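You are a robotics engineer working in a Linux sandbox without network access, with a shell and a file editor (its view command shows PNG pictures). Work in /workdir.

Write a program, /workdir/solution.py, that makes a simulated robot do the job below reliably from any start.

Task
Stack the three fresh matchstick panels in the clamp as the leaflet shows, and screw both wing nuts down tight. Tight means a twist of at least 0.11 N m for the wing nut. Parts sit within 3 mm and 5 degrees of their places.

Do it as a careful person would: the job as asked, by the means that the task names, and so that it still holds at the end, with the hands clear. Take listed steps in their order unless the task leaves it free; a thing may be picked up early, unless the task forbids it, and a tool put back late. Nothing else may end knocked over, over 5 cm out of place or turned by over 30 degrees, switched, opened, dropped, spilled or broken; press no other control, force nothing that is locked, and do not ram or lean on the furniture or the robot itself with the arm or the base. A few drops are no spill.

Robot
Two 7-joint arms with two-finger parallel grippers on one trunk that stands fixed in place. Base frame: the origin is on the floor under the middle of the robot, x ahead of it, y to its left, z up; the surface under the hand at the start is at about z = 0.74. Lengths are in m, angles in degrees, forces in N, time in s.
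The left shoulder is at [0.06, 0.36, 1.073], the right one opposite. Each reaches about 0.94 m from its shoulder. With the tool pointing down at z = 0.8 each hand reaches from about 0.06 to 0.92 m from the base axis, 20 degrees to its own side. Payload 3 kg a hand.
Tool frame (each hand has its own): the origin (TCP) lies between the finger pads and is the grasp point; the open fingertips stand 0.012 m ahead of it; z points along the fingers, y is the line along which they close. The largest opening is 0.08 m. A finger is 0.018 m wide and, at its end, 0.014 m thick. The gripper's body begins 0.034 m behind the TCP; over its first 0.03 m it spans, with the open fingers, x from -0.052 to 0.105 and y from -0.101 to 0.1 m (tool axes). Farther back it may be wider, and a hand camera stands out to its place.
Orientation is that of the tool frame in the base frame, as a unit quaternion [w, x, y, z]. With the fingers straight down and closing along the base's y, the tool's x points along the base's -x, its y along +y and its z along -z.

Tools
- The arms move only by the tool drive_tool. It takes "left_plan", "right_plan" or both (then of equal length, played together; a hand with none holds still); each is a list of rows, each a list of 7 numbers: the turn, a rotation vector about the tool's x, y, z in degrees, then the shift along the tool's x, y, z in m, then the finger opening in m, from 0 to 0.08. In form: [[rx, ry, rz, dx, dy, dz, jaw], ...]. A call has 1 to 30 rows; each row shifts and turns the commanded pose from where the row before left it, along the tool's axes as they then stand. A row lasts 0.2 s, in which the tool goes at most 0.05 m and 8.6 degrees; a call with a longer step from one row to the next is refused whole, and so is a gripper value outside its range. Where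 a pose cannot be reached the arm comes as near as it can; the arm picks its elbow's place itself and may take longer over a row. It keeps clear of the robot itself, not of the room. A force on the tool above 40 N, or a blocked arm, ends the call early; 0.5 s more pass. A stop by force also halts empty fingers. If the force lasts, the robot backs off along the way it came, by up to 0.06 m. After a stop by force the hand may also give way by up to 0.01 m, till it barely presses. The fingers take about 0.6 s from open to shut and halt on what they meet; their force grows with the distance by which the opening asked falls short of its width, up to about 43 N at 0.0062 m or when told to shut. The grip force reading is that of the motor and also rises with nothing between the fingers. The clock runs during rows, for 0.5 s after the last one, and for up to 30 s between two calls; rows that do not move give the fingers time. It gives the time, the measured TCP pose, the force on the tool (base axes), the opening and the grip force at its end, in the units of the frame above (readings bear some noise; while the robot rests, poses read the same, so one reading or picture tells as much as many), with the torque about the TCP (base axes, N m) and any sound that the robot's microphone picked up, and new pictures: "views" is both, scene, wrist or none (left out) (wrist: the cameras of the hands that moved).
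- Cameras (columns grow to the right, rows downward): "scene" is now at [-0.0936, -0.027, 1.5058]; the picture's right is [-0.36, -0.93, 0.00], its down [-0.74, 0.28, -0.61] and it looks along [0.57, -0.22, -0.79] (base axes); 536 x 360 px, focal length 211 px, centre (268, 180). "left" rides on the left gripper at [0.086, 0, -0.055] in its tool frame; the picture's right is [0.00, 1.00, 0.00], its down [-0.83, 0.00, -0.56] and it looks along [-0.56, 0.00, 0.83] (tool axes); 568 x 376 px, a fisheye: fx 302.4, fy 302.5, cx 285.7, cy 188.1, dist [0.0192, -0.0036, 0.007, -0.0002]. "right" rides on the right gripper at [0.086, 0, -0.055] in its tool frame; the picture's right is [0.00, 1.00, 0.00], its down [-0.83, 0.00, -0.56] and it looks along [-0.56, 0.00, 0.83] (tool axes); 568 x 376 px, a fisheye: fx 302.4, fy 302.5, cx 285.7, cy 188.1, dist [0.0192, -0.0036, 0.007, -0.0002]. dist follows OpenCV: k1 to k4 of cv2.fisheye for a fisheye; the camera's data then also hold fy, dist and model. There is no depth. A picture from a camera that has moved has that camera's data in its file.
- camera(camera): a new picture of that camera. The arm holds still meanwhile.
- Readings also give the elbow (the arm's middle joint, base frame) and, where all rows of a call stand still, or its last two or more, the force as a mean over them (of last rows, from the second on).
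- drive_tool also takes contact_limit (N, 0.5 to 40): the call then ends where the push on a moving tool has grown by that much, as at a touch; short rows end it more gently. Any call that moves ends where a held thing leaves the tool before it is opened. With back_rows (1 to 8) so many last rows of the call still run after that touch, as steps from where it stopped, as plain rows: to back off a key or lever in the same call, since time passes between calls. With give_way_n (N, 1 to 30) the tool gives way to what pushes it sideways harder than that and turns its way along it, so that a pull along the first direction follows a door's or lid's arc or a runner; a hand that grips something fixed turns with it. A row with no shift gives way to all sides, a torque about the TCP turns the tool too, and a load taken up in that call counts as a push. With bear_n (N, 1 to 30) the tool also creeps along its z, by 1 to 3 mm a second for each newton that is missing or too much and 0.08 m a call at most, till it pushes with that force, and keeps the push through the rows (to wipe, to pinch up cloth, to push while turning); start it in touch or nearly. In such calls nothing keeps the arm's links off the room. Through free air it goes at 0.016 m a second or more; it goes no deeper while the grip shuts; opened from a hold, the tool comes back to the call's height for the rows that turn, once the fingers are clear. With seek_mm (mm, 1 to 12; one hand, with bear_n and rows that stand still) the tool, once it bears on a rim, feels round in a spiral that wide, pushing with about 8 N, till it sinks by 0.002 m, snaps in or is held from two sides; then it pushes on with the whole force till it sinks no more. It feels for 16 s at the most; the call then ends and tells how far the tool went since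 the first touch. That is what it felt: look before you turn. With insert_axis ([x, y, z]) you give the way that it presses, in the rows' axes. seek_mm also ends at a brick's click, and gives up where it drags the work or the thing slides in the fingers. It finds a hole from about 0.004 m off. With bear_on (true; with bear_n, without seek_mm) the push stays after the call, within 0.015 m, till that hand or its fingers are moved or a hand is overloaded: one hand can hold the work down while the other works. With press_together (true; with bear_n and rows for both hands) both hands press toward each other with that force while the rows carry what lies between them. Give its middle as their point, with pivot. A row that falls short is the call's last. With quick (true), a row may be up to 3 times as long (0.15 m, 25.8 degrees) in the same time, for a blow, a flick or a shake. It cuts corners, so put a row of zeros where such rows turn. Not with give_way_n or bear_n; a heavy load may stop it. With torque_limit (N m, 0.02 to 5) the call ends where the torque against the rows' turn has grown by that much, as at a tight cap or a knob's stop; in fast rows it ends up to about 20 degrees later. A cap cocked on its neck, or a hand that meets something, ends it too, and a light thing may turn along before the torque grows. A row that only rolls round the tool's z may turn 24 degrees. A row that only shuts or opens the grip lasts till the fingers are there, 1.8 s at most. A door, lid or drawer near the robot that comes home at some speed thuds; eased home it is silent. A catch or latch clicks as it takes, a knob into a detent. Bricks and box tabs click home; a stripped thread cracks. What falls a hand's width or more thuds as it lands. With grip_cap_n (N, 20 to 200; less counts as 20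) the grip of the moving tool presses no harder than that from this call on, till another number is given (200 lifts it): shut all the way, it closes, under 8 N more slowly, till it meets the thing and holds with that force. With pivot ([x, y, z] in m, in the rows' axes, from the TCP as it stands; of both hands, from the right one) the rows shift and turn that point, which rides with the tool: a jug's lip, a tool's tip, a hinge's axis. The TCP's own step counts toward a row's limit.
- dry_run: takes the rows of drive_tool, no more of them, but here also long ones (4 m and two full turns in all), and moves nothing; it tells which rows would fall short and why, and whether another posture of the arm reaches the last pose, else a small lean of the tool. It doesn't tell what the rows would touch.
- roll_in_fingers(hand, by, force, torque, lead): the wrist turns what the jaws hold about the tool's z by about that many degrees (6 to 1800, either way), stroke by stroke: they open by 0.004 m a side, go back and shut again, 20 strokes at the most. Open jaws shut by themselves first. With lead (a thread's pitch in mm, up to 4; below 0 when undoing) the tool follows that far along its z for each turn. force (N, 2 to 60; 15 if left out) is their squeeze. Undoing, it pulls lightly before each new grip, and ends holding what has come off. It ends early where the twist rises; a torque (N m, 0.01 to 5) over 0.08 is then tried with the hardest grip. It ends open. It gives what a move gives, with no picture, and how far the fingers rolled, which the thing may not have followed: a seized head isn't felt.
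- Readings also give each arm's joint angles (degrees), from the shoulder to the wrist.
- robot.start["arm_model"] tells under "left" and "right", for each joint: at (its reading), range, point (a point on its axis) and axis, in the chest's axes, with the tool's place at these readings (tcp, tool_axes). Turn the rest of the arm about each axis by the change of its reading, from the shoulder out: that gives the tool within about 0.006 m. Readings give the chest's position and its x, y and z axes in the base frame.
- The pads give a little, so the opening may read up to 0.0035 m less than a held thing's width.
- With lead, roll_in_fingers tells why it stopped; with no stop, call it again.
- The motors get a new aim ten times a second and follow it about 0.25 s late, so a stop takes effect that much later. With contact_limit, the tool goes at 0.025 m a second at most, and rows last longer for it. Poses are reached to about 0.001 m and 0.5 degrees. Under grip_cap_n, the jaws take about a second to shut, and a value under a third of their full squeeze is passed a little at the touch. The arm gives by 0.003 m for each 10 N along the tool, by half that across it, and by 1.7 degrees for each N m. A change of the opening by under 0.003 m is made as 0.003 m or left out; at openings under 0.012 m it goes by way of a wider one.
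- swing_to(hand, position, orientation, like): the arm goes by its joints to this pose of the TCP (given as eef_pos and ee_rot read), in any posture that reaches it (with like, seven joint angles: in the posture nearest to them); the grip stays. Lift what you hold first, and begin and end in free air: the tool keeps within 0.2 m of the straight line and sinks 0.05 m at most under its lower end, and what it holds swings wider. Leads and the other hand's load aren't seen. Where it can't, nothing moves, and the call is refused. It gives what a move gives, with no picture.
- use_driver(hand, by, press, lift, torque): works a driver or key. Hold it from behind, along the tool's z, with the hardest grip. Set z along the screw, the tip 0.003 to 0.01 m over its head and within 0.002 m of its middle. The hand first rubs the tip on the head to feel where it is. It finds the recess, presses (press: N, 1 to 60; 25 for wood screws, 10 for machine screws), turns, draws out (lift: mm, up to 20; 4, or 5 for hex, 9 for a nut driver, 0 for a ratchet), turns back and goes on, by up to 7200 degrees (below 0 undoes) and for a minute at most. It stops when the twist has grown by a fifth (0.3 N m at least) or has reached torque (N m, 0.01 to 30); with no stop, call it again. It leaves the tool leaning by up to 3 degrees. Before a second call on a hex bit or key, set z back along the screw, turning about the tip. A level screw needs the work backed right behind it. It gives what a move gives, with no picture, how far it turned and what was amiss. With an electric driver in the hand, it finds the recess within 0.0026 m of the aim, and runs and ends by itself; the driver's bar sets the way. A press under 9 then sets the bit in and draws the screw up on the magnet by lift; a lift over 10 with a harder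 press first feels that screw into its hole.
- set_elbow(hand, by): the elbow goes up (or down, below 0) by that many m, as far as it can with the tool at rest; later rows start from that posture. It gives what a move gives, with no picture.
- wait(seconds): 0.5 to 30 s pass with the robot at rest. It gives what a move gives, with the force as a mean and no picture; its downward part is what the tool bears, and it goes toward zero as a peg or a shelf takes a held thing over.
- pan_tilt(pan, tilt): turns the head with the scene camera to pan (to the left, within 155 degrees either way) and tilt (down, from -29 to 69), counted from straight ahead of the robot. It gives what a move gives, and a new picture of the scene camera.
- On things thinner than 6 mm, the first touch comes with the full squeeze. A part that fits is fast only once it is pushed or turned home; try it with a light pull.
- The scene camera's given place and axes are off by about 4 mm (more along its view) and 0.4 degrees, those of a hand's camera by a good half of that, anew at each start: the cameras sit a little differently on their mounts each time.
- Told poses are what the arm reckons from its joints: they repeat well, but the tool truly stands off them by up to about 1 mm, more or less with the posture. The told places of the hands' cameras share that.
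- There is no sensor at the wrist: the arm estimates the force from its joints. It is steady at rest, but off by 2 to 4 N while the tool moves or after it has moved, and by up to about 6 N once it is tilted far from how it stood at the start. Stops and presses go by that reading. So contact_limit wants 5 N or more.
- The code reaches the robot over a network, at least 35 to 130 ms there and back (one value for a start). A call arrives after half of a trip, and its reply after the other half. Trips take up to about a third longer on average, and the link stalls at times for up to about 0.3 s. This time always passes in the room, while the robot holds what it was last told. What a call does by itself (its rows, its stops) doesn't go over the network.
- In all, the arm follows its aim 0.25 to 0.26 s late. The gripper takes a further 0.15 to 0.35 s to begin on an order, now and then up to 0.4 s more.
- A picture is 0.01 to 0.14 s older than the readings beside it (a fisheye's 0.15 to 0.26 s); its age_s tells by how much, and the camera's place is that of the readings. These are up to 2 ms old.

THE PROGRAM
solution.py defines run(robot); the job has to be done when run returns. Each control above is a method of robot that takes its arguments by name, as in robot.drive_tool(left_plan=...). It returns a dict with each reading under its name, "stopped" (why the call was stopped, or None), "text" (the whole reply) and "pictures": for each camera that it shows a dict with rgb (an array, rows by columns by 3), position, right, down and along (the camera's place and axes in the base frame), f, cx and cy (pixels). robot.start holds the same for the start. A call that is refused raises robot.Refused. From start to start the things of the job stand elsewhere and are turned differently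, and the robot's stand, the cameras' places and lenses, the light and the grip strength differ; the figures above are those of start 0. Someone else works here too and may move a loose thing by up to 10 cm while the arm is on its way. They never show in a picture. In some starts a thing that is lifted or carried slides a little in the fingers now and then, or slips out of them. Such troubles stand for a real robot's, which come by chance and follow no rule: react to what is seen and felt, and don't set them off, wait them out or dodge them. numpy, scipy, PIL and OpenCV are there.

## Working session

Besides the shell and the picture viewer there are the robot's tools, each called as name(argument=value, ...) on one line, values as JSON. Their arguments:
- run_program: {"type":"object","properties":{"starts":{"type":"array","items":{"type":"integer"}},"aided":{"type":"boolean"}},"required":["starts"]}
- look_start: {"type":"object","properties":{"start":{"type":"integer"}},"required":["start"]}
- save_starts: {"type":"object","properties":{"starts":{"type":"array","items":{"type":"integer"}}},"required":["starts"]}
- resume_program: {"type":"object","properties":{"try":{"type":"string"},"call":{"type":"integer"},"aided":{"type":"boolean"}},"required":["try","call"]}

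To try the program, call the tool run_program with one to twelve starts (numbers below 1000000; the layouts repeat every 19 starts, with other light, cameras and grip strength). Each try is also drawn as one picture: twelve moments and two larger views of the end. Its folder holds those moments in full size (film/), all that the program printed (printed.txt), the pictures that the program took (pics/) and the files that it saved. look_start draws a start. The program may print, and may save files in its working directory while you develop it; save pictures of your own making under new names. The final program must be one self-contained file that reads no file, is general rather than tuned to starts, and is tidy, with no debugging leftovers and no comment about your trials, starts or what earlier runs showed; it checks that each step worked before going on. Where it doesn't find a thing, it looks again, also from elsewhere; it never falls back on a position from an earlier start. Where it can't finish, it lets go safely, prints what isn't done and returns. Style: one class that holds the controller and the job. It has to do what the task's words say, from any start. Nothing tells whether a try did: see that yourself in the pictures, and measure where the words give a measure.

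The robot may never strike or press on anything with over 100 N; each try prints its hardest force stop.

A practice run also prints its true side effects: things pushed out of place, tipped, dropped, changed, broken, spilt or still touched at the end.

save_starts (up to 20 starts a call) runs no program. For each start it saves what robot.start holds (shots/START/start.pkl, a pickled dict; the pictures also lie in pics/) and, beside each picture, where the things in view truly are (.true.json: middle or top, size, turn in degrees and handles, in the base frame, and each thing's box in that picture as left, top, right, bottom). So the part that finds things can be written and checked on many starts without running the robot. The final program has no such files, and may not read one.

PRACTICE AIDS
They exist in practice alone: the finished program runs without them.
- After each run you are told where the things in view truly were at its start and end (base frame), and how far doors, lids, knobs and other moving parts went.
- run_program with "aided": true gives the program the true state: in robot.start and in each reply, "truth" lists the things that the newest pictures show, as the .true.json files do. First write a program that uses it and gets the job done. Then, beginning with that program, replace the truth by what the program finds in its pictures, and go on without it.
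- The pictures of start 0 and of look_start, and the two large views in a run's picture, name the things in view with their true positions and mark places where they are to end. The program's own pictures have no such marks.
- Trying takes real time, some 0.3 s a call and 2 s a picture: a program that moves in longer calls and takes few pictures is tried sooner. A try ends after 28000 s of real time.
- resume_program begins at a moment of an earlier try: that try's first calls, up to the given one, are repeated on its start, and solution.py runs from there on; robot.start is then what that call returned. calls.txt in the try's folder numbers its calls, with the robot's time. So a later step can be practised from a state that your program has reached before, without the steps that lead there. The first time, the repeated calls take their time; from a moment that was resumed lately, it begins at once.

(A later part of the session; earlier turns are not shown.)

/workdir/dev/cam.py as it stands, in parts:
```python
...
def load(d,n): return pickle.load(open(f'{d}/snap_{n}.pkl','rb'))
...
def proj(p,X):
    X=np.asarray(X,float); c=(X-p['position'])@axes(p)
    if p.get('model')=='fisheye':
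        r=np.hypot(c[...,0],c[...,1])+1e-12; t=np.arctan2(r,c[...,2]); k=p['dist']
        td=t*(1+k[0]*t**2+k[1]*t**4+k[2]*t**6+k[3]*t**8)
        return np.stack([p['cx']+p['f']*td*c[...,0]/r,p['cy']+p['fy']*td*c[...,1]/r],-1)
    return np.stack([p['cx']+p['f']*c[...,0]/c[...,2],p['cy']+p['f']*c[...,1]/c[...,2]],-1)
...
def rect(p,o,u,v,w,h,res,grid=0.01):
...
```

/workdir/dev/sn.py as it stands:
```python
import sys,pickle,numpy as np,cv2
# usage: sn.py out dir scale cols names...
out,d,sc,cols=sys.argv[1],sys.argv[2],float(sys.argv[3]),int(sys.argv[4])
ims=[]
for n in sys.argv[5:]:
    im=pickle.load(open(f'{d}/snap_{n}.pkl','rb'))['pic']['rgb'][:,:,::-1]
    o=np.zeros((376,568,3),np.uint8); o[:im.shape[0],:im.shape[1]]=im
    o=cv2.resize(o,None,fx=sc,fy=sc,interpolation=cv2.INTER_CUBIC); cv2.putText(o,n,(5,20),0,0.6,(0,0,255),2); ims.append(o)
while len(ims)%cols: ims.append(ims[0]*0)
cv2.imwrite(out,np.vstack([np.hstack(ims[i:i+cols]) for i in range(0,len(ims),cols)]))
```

View /workdir/dev/a.png

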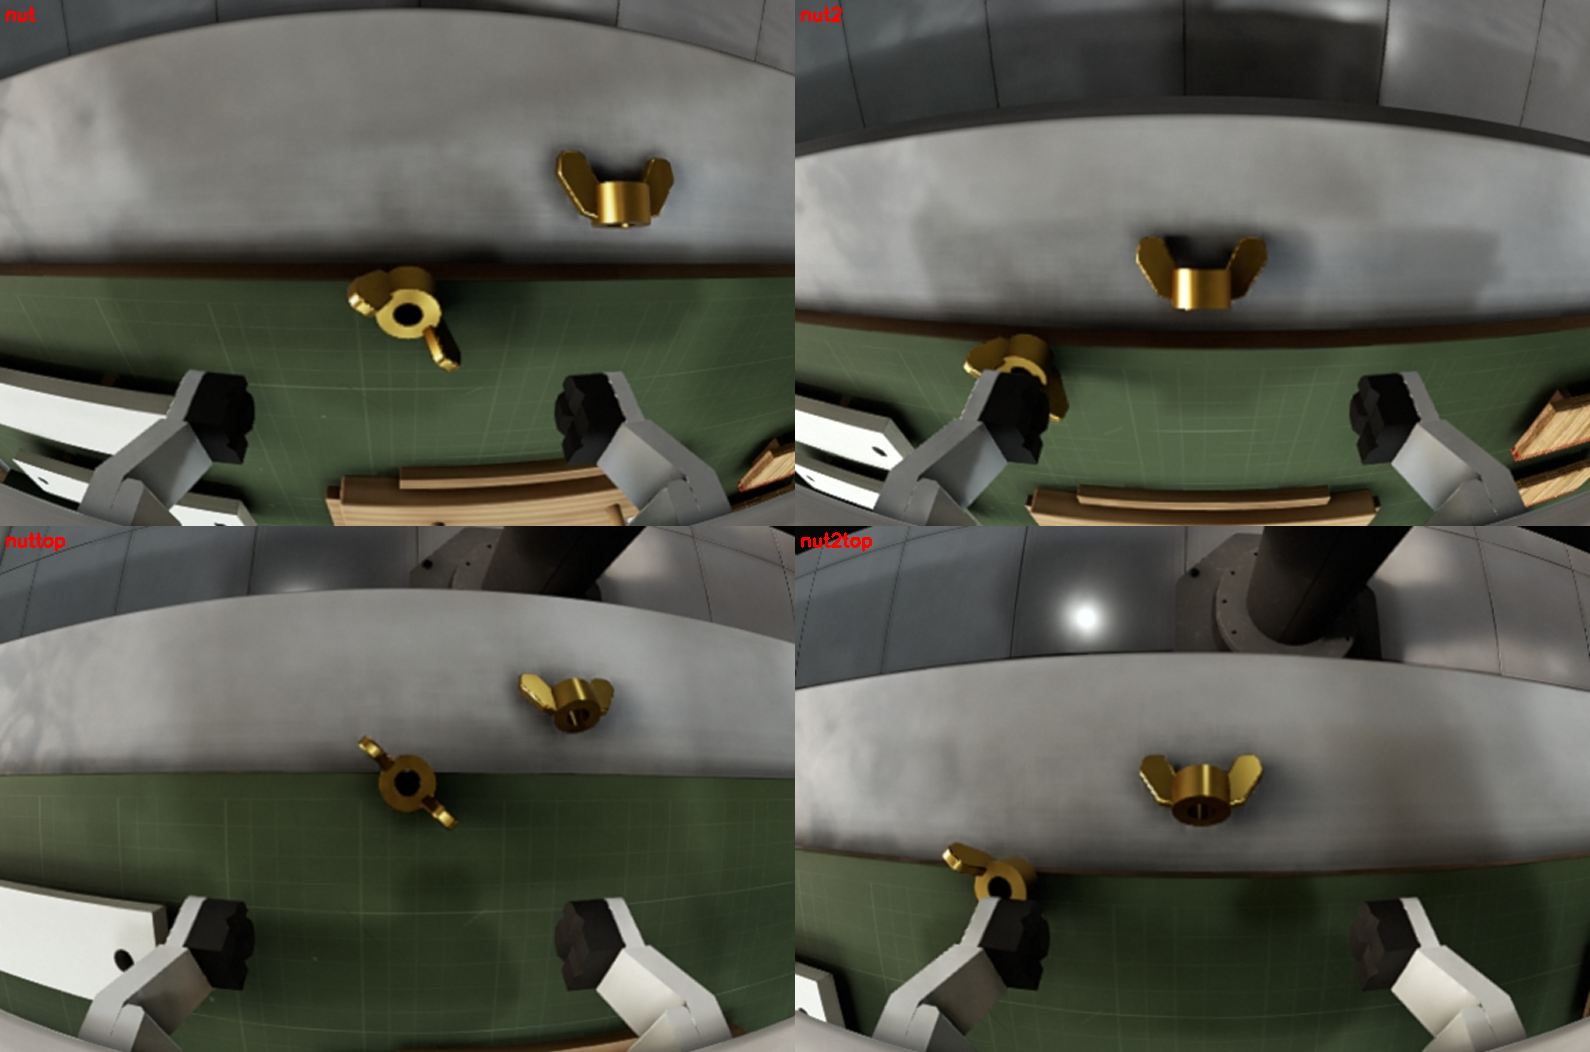

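View /workdir/dev/b.png

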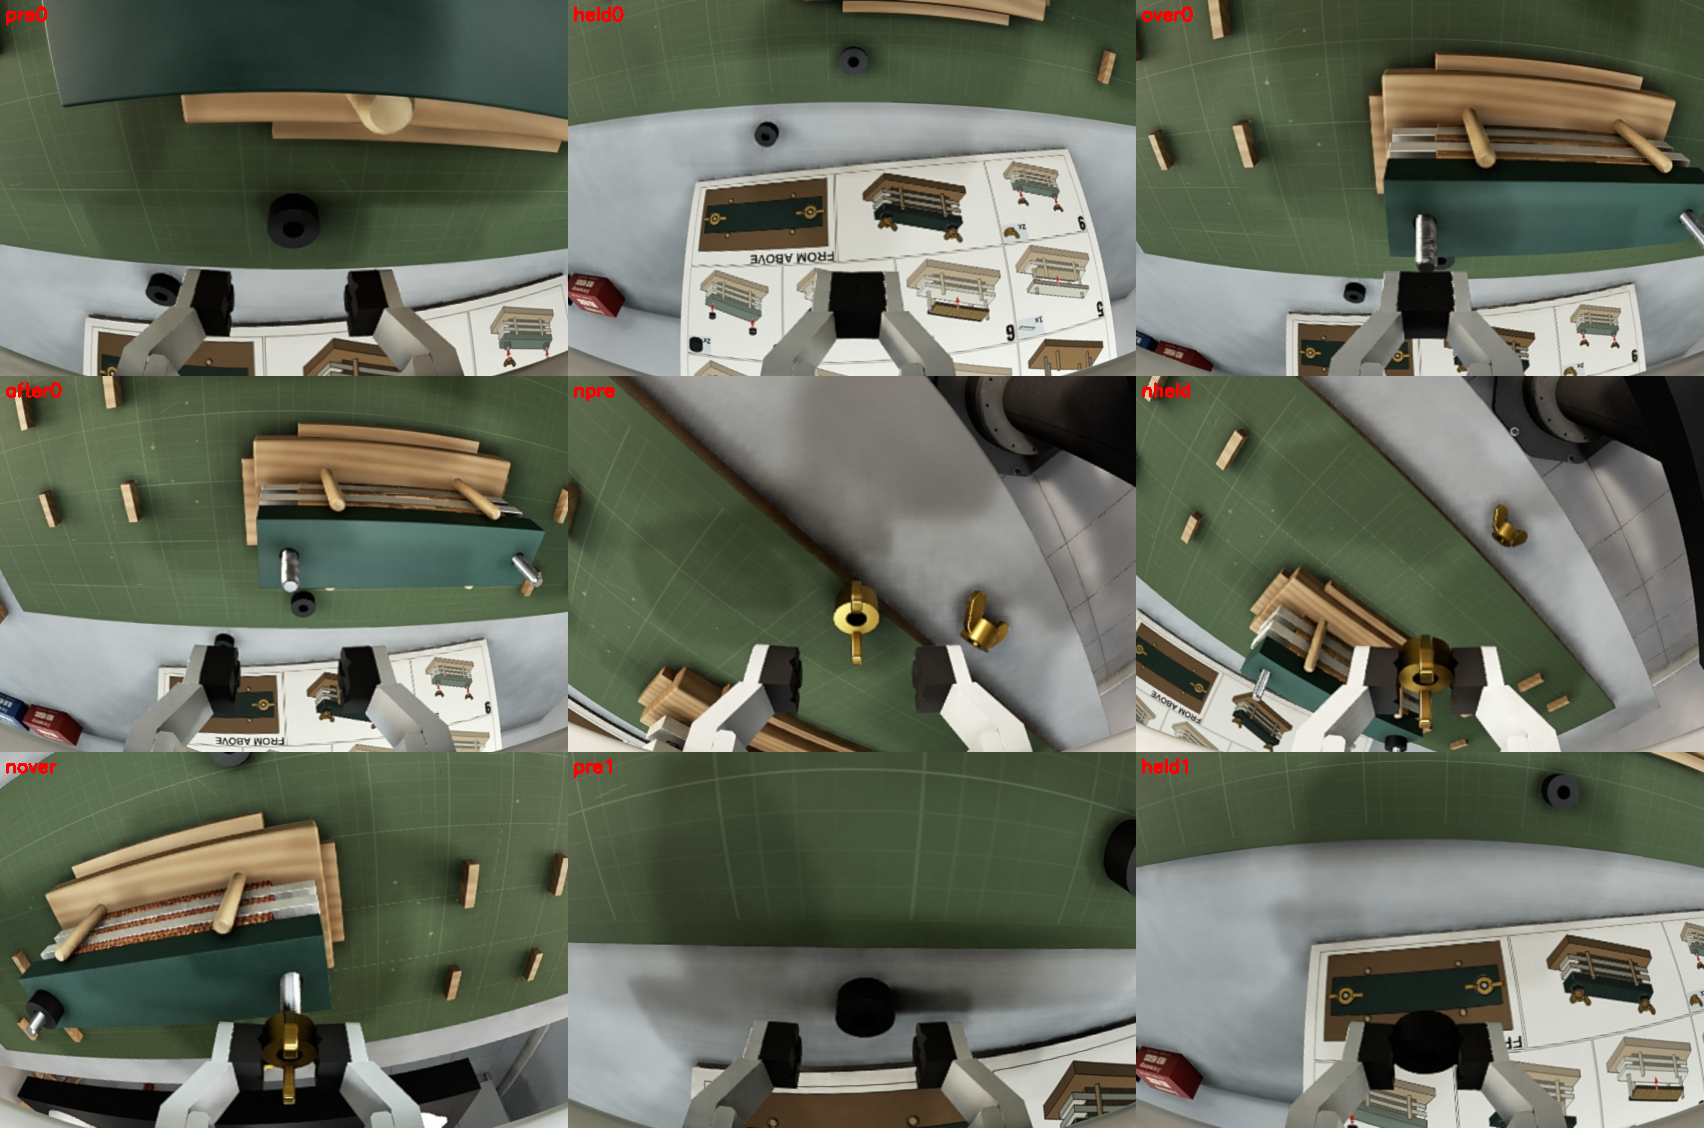

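```bash
cd /workdir && cat > dev/col.py <<'E'
import pickle,numpy as np,cv2,sys,glob
sys.path.insert(0,'dev'); from cam import *
np.set_printoptions(suppress=True,linewidth=220,precision=2)
def samp(p,X):
    uv=proj(p,X); ok=(uv[:,0]>3)&(uv[:,0]<564)&(uv[:,1]>3)&(uv[:,1]<255)
    uv=np.round(uv[ok]).astype(int); return p['rgb'][uv[:,1],uv[:,0]].astype(float)
rng=np.random.default_rng(0)
out={}
for s in range(18):
    d=pickle.load(open(f'data/{s}.pkl','rb'))
    T={}
    for v in d['views']:
        for t in v['truth']: T[(t['name'],round(t['centre'][0],2),round(t['centre'][1],2))]=t
    bed=[t for t in T.values() if t['name']=='clamp bed'][0]['centre']
    for i,v in enumerate(d['views']):
        p=v['pic']; row={}
        for t in T.values():
            n=t['name']; a=np.radians(t['yaw']); u=np.array([np.cos(a),np.sin(a),0]); w=np.array([-u[1],u[0],0]); c=np.array(t['centre'])
            if n in('fresh panel','caul','clamp beam') and t['tilt']==0:
                c[2]=t['foot_top_z'][1]; X=c+rng.uniform(-.055,.055,(200,1))*u+rng.uniform(-.012,.012,(200,1))*w
            elif n=='clamp bed':
                c[2]=.77; X=c+rng.uniform(-.03,.03,(200,1))*u+rng.uniform(-.035,.035,(200,1))*w
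            elif n=='clamp kit board':
                c[2]=.752; X=c+rng.uniform(-.4,.4,(600,1))*u+rng.uniform(-.14,.14,(600,1))*w
            elif n=='collar':
                X=c+rng.uniform(-.005,.005,(100,3))*[1,1,0]
            else: continue
            x=samp(p,X)
            if len(x)>30: row.setdefault(n,[]).append(x)
        X=np.array([bed[0]-.195,bed[1],.74])+rng.uniform(-1,1,(400,3))*[.02,.4,0]
        X=np.vstack([X,np.array([bed[0]+.16,bed[1],.74])+rng.uniform(-1,1,(400,3))*[.01,.4,0]])
        x=samp(p,X)
        if len(x)>30: row['table']=[x]
        out[s,i,v['hand']]={k:np.median(np.vstack(x),0) for k,x in row.items()}
    for i in (3,4): print(s,i,' '.join(f"{k[-5:]} {np.round(x).astype(int)}" for k,x in sorted(out[s,i,d['views'][i]['hand']].items())))
pickle.dump(out,open('dev/col.pkl','wb'))
E
python dev/col.py
```

```text
0 3 caul [255 255 255] p bed [204 178 138] board [84 99 70] panel [235 210 155] table [188 190 188]
0 4 p bed [174 155 122] board [81 94 70] panel [200 181 135] table [162 167 169]
1 3 caul [255 255 255] p bed [235 206 163] board [114 130  96] ollar [30 30 29] panel [255 244 193] table [222 223 222]
1 4 p bed [198 182 150] board [ 93 110  84] ollar [27 28 28] panel [220 203 164] table [183 190 192]
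2 3 caul [255 255 255] p bed [209 178 141] board [ 98 111  81] panel [254 226 176] table [210 208 208]
2 4 p bed [219 196 158] board [106 121  90] panel [240 213 163] table [214 215 212]
3 3 caul [240 246 249] p bed [204 181 142] board [104 115  82] ollar [63 62 60] panel [239 217 169] table [197 198 195]
3 4 p bed [249 224 184] board [135 142 106] ollar [82 79 75] panel [255 245 194] table [241 242 240]
4 3 caul [233 233 233] p bed [188 164 130] board [85 97 72] ollar [31 30 30] panel [209 188 152] table [172 173 176]
4 4 p bed [206 184 148] board [ 91 105  80] ollar [62 62 62] panel [242 220 175] table [200 204 209]
5 3 caul [229 222 213] p bed [160 128  92] board [68 75 52] ollar [19 19 18] panel [198 164 113] table [152 144 139]
5 4 p bed [184 160 124] board [78 85 63] ollar [37 35 32] panel [199 174 127] table [166 165 166]
6 3 caul [252 248 247] p bed [190 159 122] board [ 96 104  74] ollar [26 23 24] panel [228 195 146] table [193 186 182]
6 4 p bed [225 211 179] board [119 136 105] ollar [112 113 113] panel [235 220 173] table [203 211 216]
7 3 caul [222 220 221] p bed [172 146 115] board [87 95 73] ollar [22 23 27] panel [199 175 136] table [165 165 168]
7 4 p bed [248 221 182] board [132 144 110] ollar [58 60 66] panel [252 228 180] table [234 233 236]
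8 3 caul [255 255 255] p bed [226 201 157] board [112 131  95] ollar [39 44 38] panel [255 240 192] table [198 200 199]
8 4 p bed [254 227 181] board [123 138 101] ollar [108 108 105] panel [255 237 186] table [234 233 229]
9 3 caul [231 240 245] p bed [181 164 125] board [ 85 104  75] ollar [47 51 50] panel [205 191 148] table [168 178 180]
9 4 p bed [211 192 154] board [103 121  87] ollar [66 68 62] panel [221 200 153] table [190 194 192]
10 3 caul [246 247 243] p bed [201 180 140] board [ 91 108  76] ollar [36 40 37] panel [233 211 163] table [176 180 176]
10 4 p bed [195 176 143] board [ 98 110  83] ollar [80 80 76] panel [222 201 159] table [186 191 193]
11 3 caul [253 255 255] p bed [212 191 150] board [106 126  90] ollar [54 57 50] panel [243 225 184] table [205 208 209]
11 4 p bed [251 223 172] board [122 140  99] ollar [4 5 2] panel [255 242 186] table [227 228 221]
12 3 caul [255 255 255] p bed [209 182 148] board [ 94 110  84] ollar [66 67 72] panel [246 220 180] table [199 201 207]
12 4 p bed [218 191 155] board [100 113  87] panel [242 213 166] table [203 204 207]
13 3 caul [255 255 255] p bed [221 194 153] board [108 117  84] ollar [89 84 78] panel [243 217 169] table [199 198 195]
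13 4 p bed [218 203 163] board [114 129  97] panel [236 220 172] table [205 214 212]
14 3 caul [255 255 255] p bed [234 200 157] board [118 125  86] ollar [37 33 30] panel [255 233 181] table [215 205 198]
14 4 p bed [213 186 146] board [111 118  82] ollar [77 69 62] panel [225 194 146] table [199 192 184]
15 3 caul [255 255 255] p bed [211 186 147] board [100 115  86] ollar [72 73 72] panel [245 222 177] table [200 202 201]
15 4 p bed [248 220 189] board [120 137 108] ollar [63 63 66] panel [254 236 198] table [222 222 234]
16 3 caul [248 245 242] p bed [204 178 138] board [ 97 111  80] ollar [22 22 21] panel [234 209 164] table [187 185 183]
16 4 p bed [205 183 149] board [ 94 107  80] ollar [61 62 61] panel [222 197 154] table [185 187 188]
17 3 caul [249 249 253] p bed [202 178 146] board [100 117  88] ollar [58 60 61] panel [244 222 180] table [199 201 205]
17 4 p bed [209 187 154] board [ 97 112  86] ollar [94 95 95] panel [227 204 160] table [181 183 185]
```

```bash
cd /workdir && python - <<'E'
import sys; sys.path.insert(0,'dev')
from cam import *
ims=[]
a=np.radians(125)
ax=np.array([-np.sin(a),0,np.cos(a)])
for n in ['nut2','nut','nut2top']:
    d=load('runs/004_start0',n); p=d['pic']
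    ims.append(cv2.resize(rect(p,[0.345,-0.172,0.748],[0,1,0],-ax,0.06,0.04,0.0001,grid=0.005),None,fx=1,fy=1))
b=np.radians(47)
d=load('runs/004_start0','nuttop'); ims.append(rect(d['pic'],[0.378,-0.234,0.7625],[np.cos(b),np.sin(b),0],[np.sin(b),-np.cos(b),0],0.06,0.04,0.0001,grid=0.005))
cv2.imwrite('dev/a.png',np.vstack([np.hstack(ims[:2]),np.hstack(ims[2:])]))
E
python dev/sn.py dev/b.png runs/007_start0 1 3 held0 over0 after0 held1 over1 after1 over2 held5 over5
```

```text
(no output)
```

View /workdir/dev/a.png

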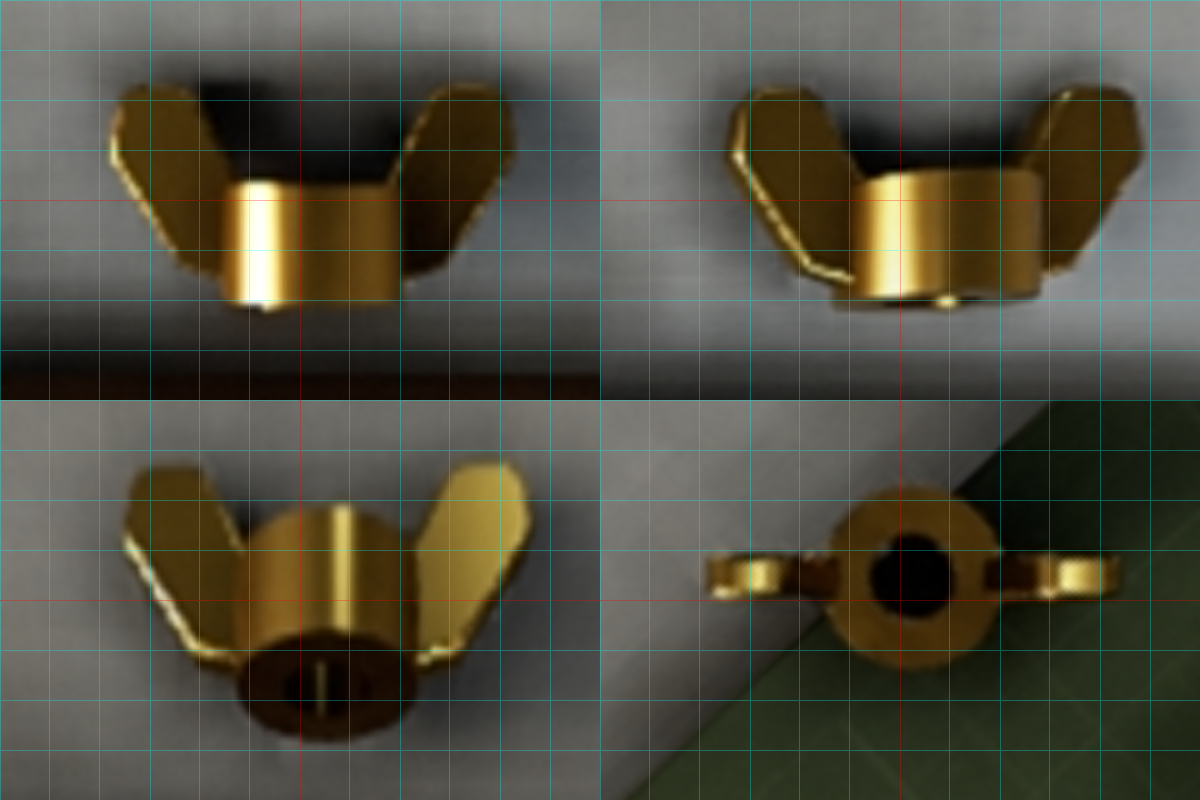

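View /workdir/dev/b.png

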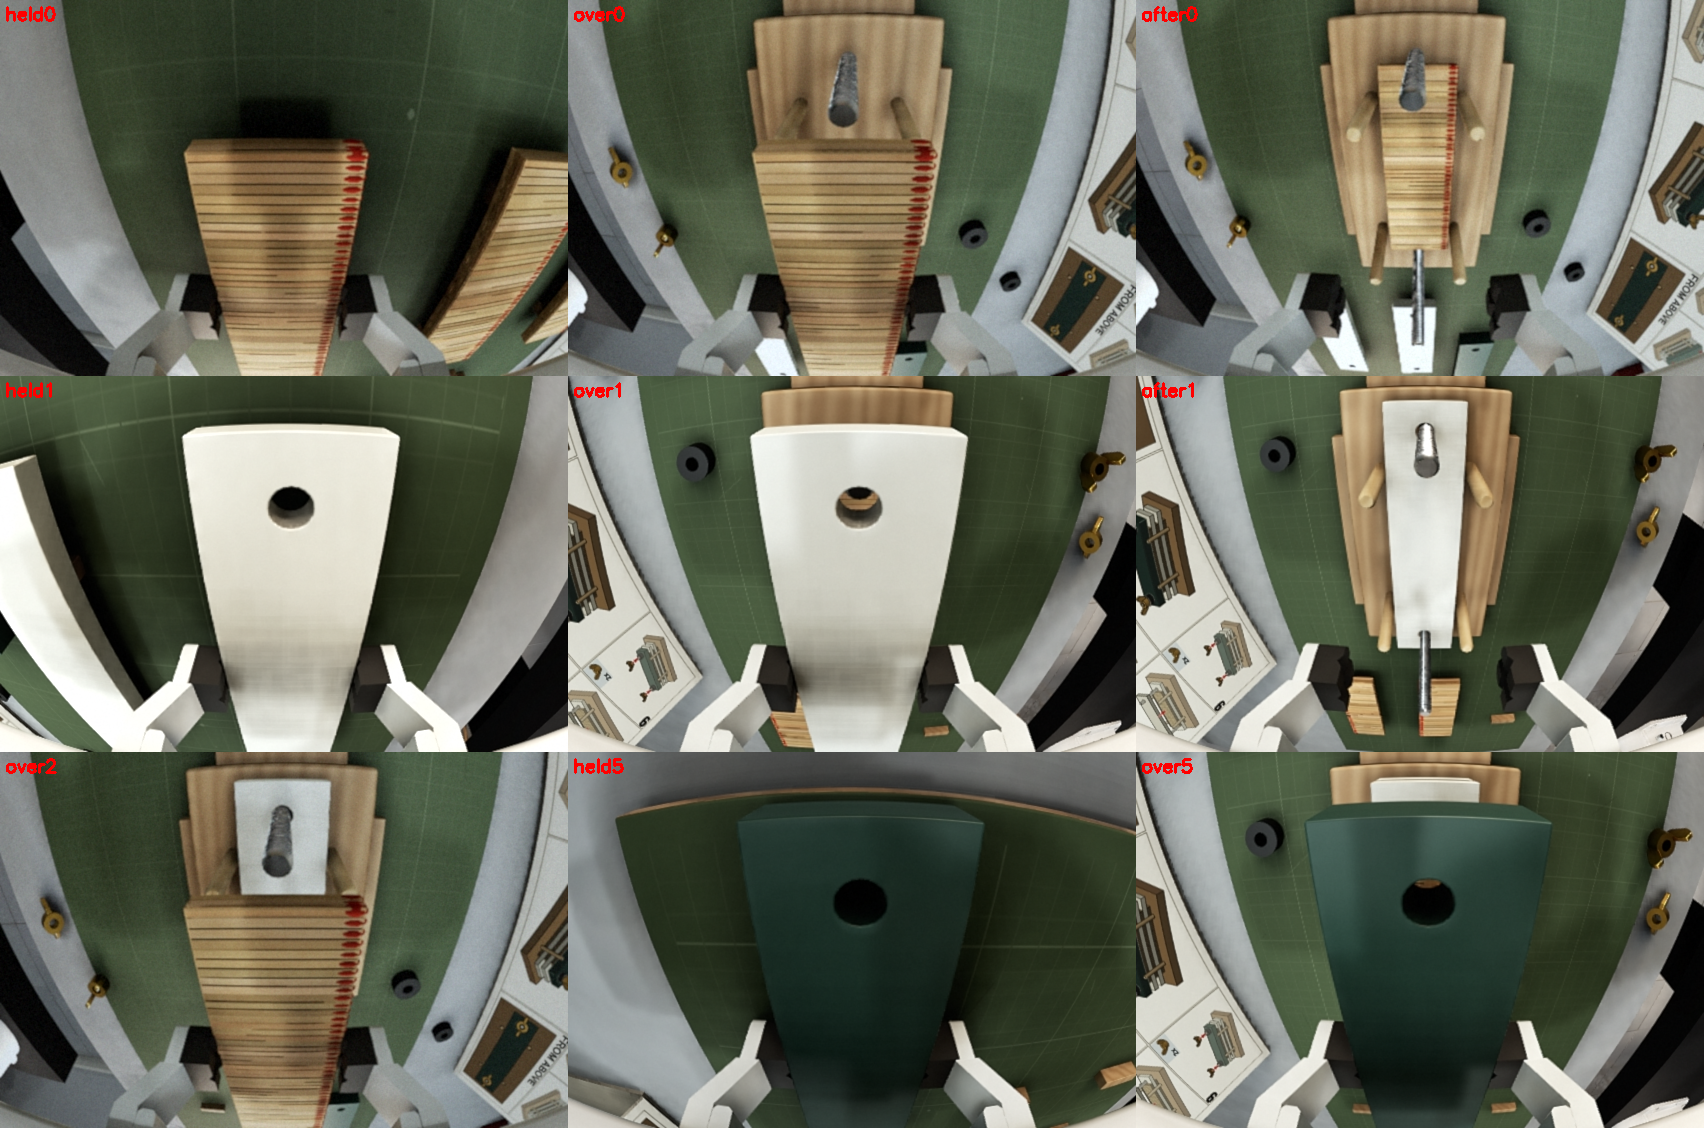

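```bash
cd /workdir && python - <<'E'
import sys; sys.path.insert(0,'dev')
from cam import *
d=load('runs/004_start0','bed_top'); p=d['pic']
a=rect(p,[0.539,-0.17,0.770],[0,1,0],[1,0,0],0.26,0.14,0.0002,grid=0.01)
b=rect(p,[0.539,-0.17,0.762],[0,1,0],[1,0,0],0.26,0.14,0.0002,grid=0.01)
cv2.imwrite('dev/a.png',np.vstack([a,b]))
print(p['position'])
d=load('runs/008_start0','after0'); print(d['pic']['position'])
a=rect(d['pic'],[0.484,-0.37,0.762],[0,1,0],[1,0,0],0.2,0.16,0.0002,grid=0.01)
d=load('runs/008_start0','nover'); print(d['pic']['position'])
d=load('runs/008_start0','nheld'); print(d['pic']['position'])
b=rect(d['pic'],[0.484,-0.41,0.762],[0,1,0],[1,0,0],0.2,0.16,0.0002,grid=0.01)
cv2.imwrite('dev/b.png',np.hstack([a,b]))
E
```

```text
[ 0.5387 -0.1701  1.0595]
[ 0.4523 -0.2422  0.96  ]
[ 0.6246 -0.2558  0.9265]
[ 0.3182 -0.2967  0.9533]
```

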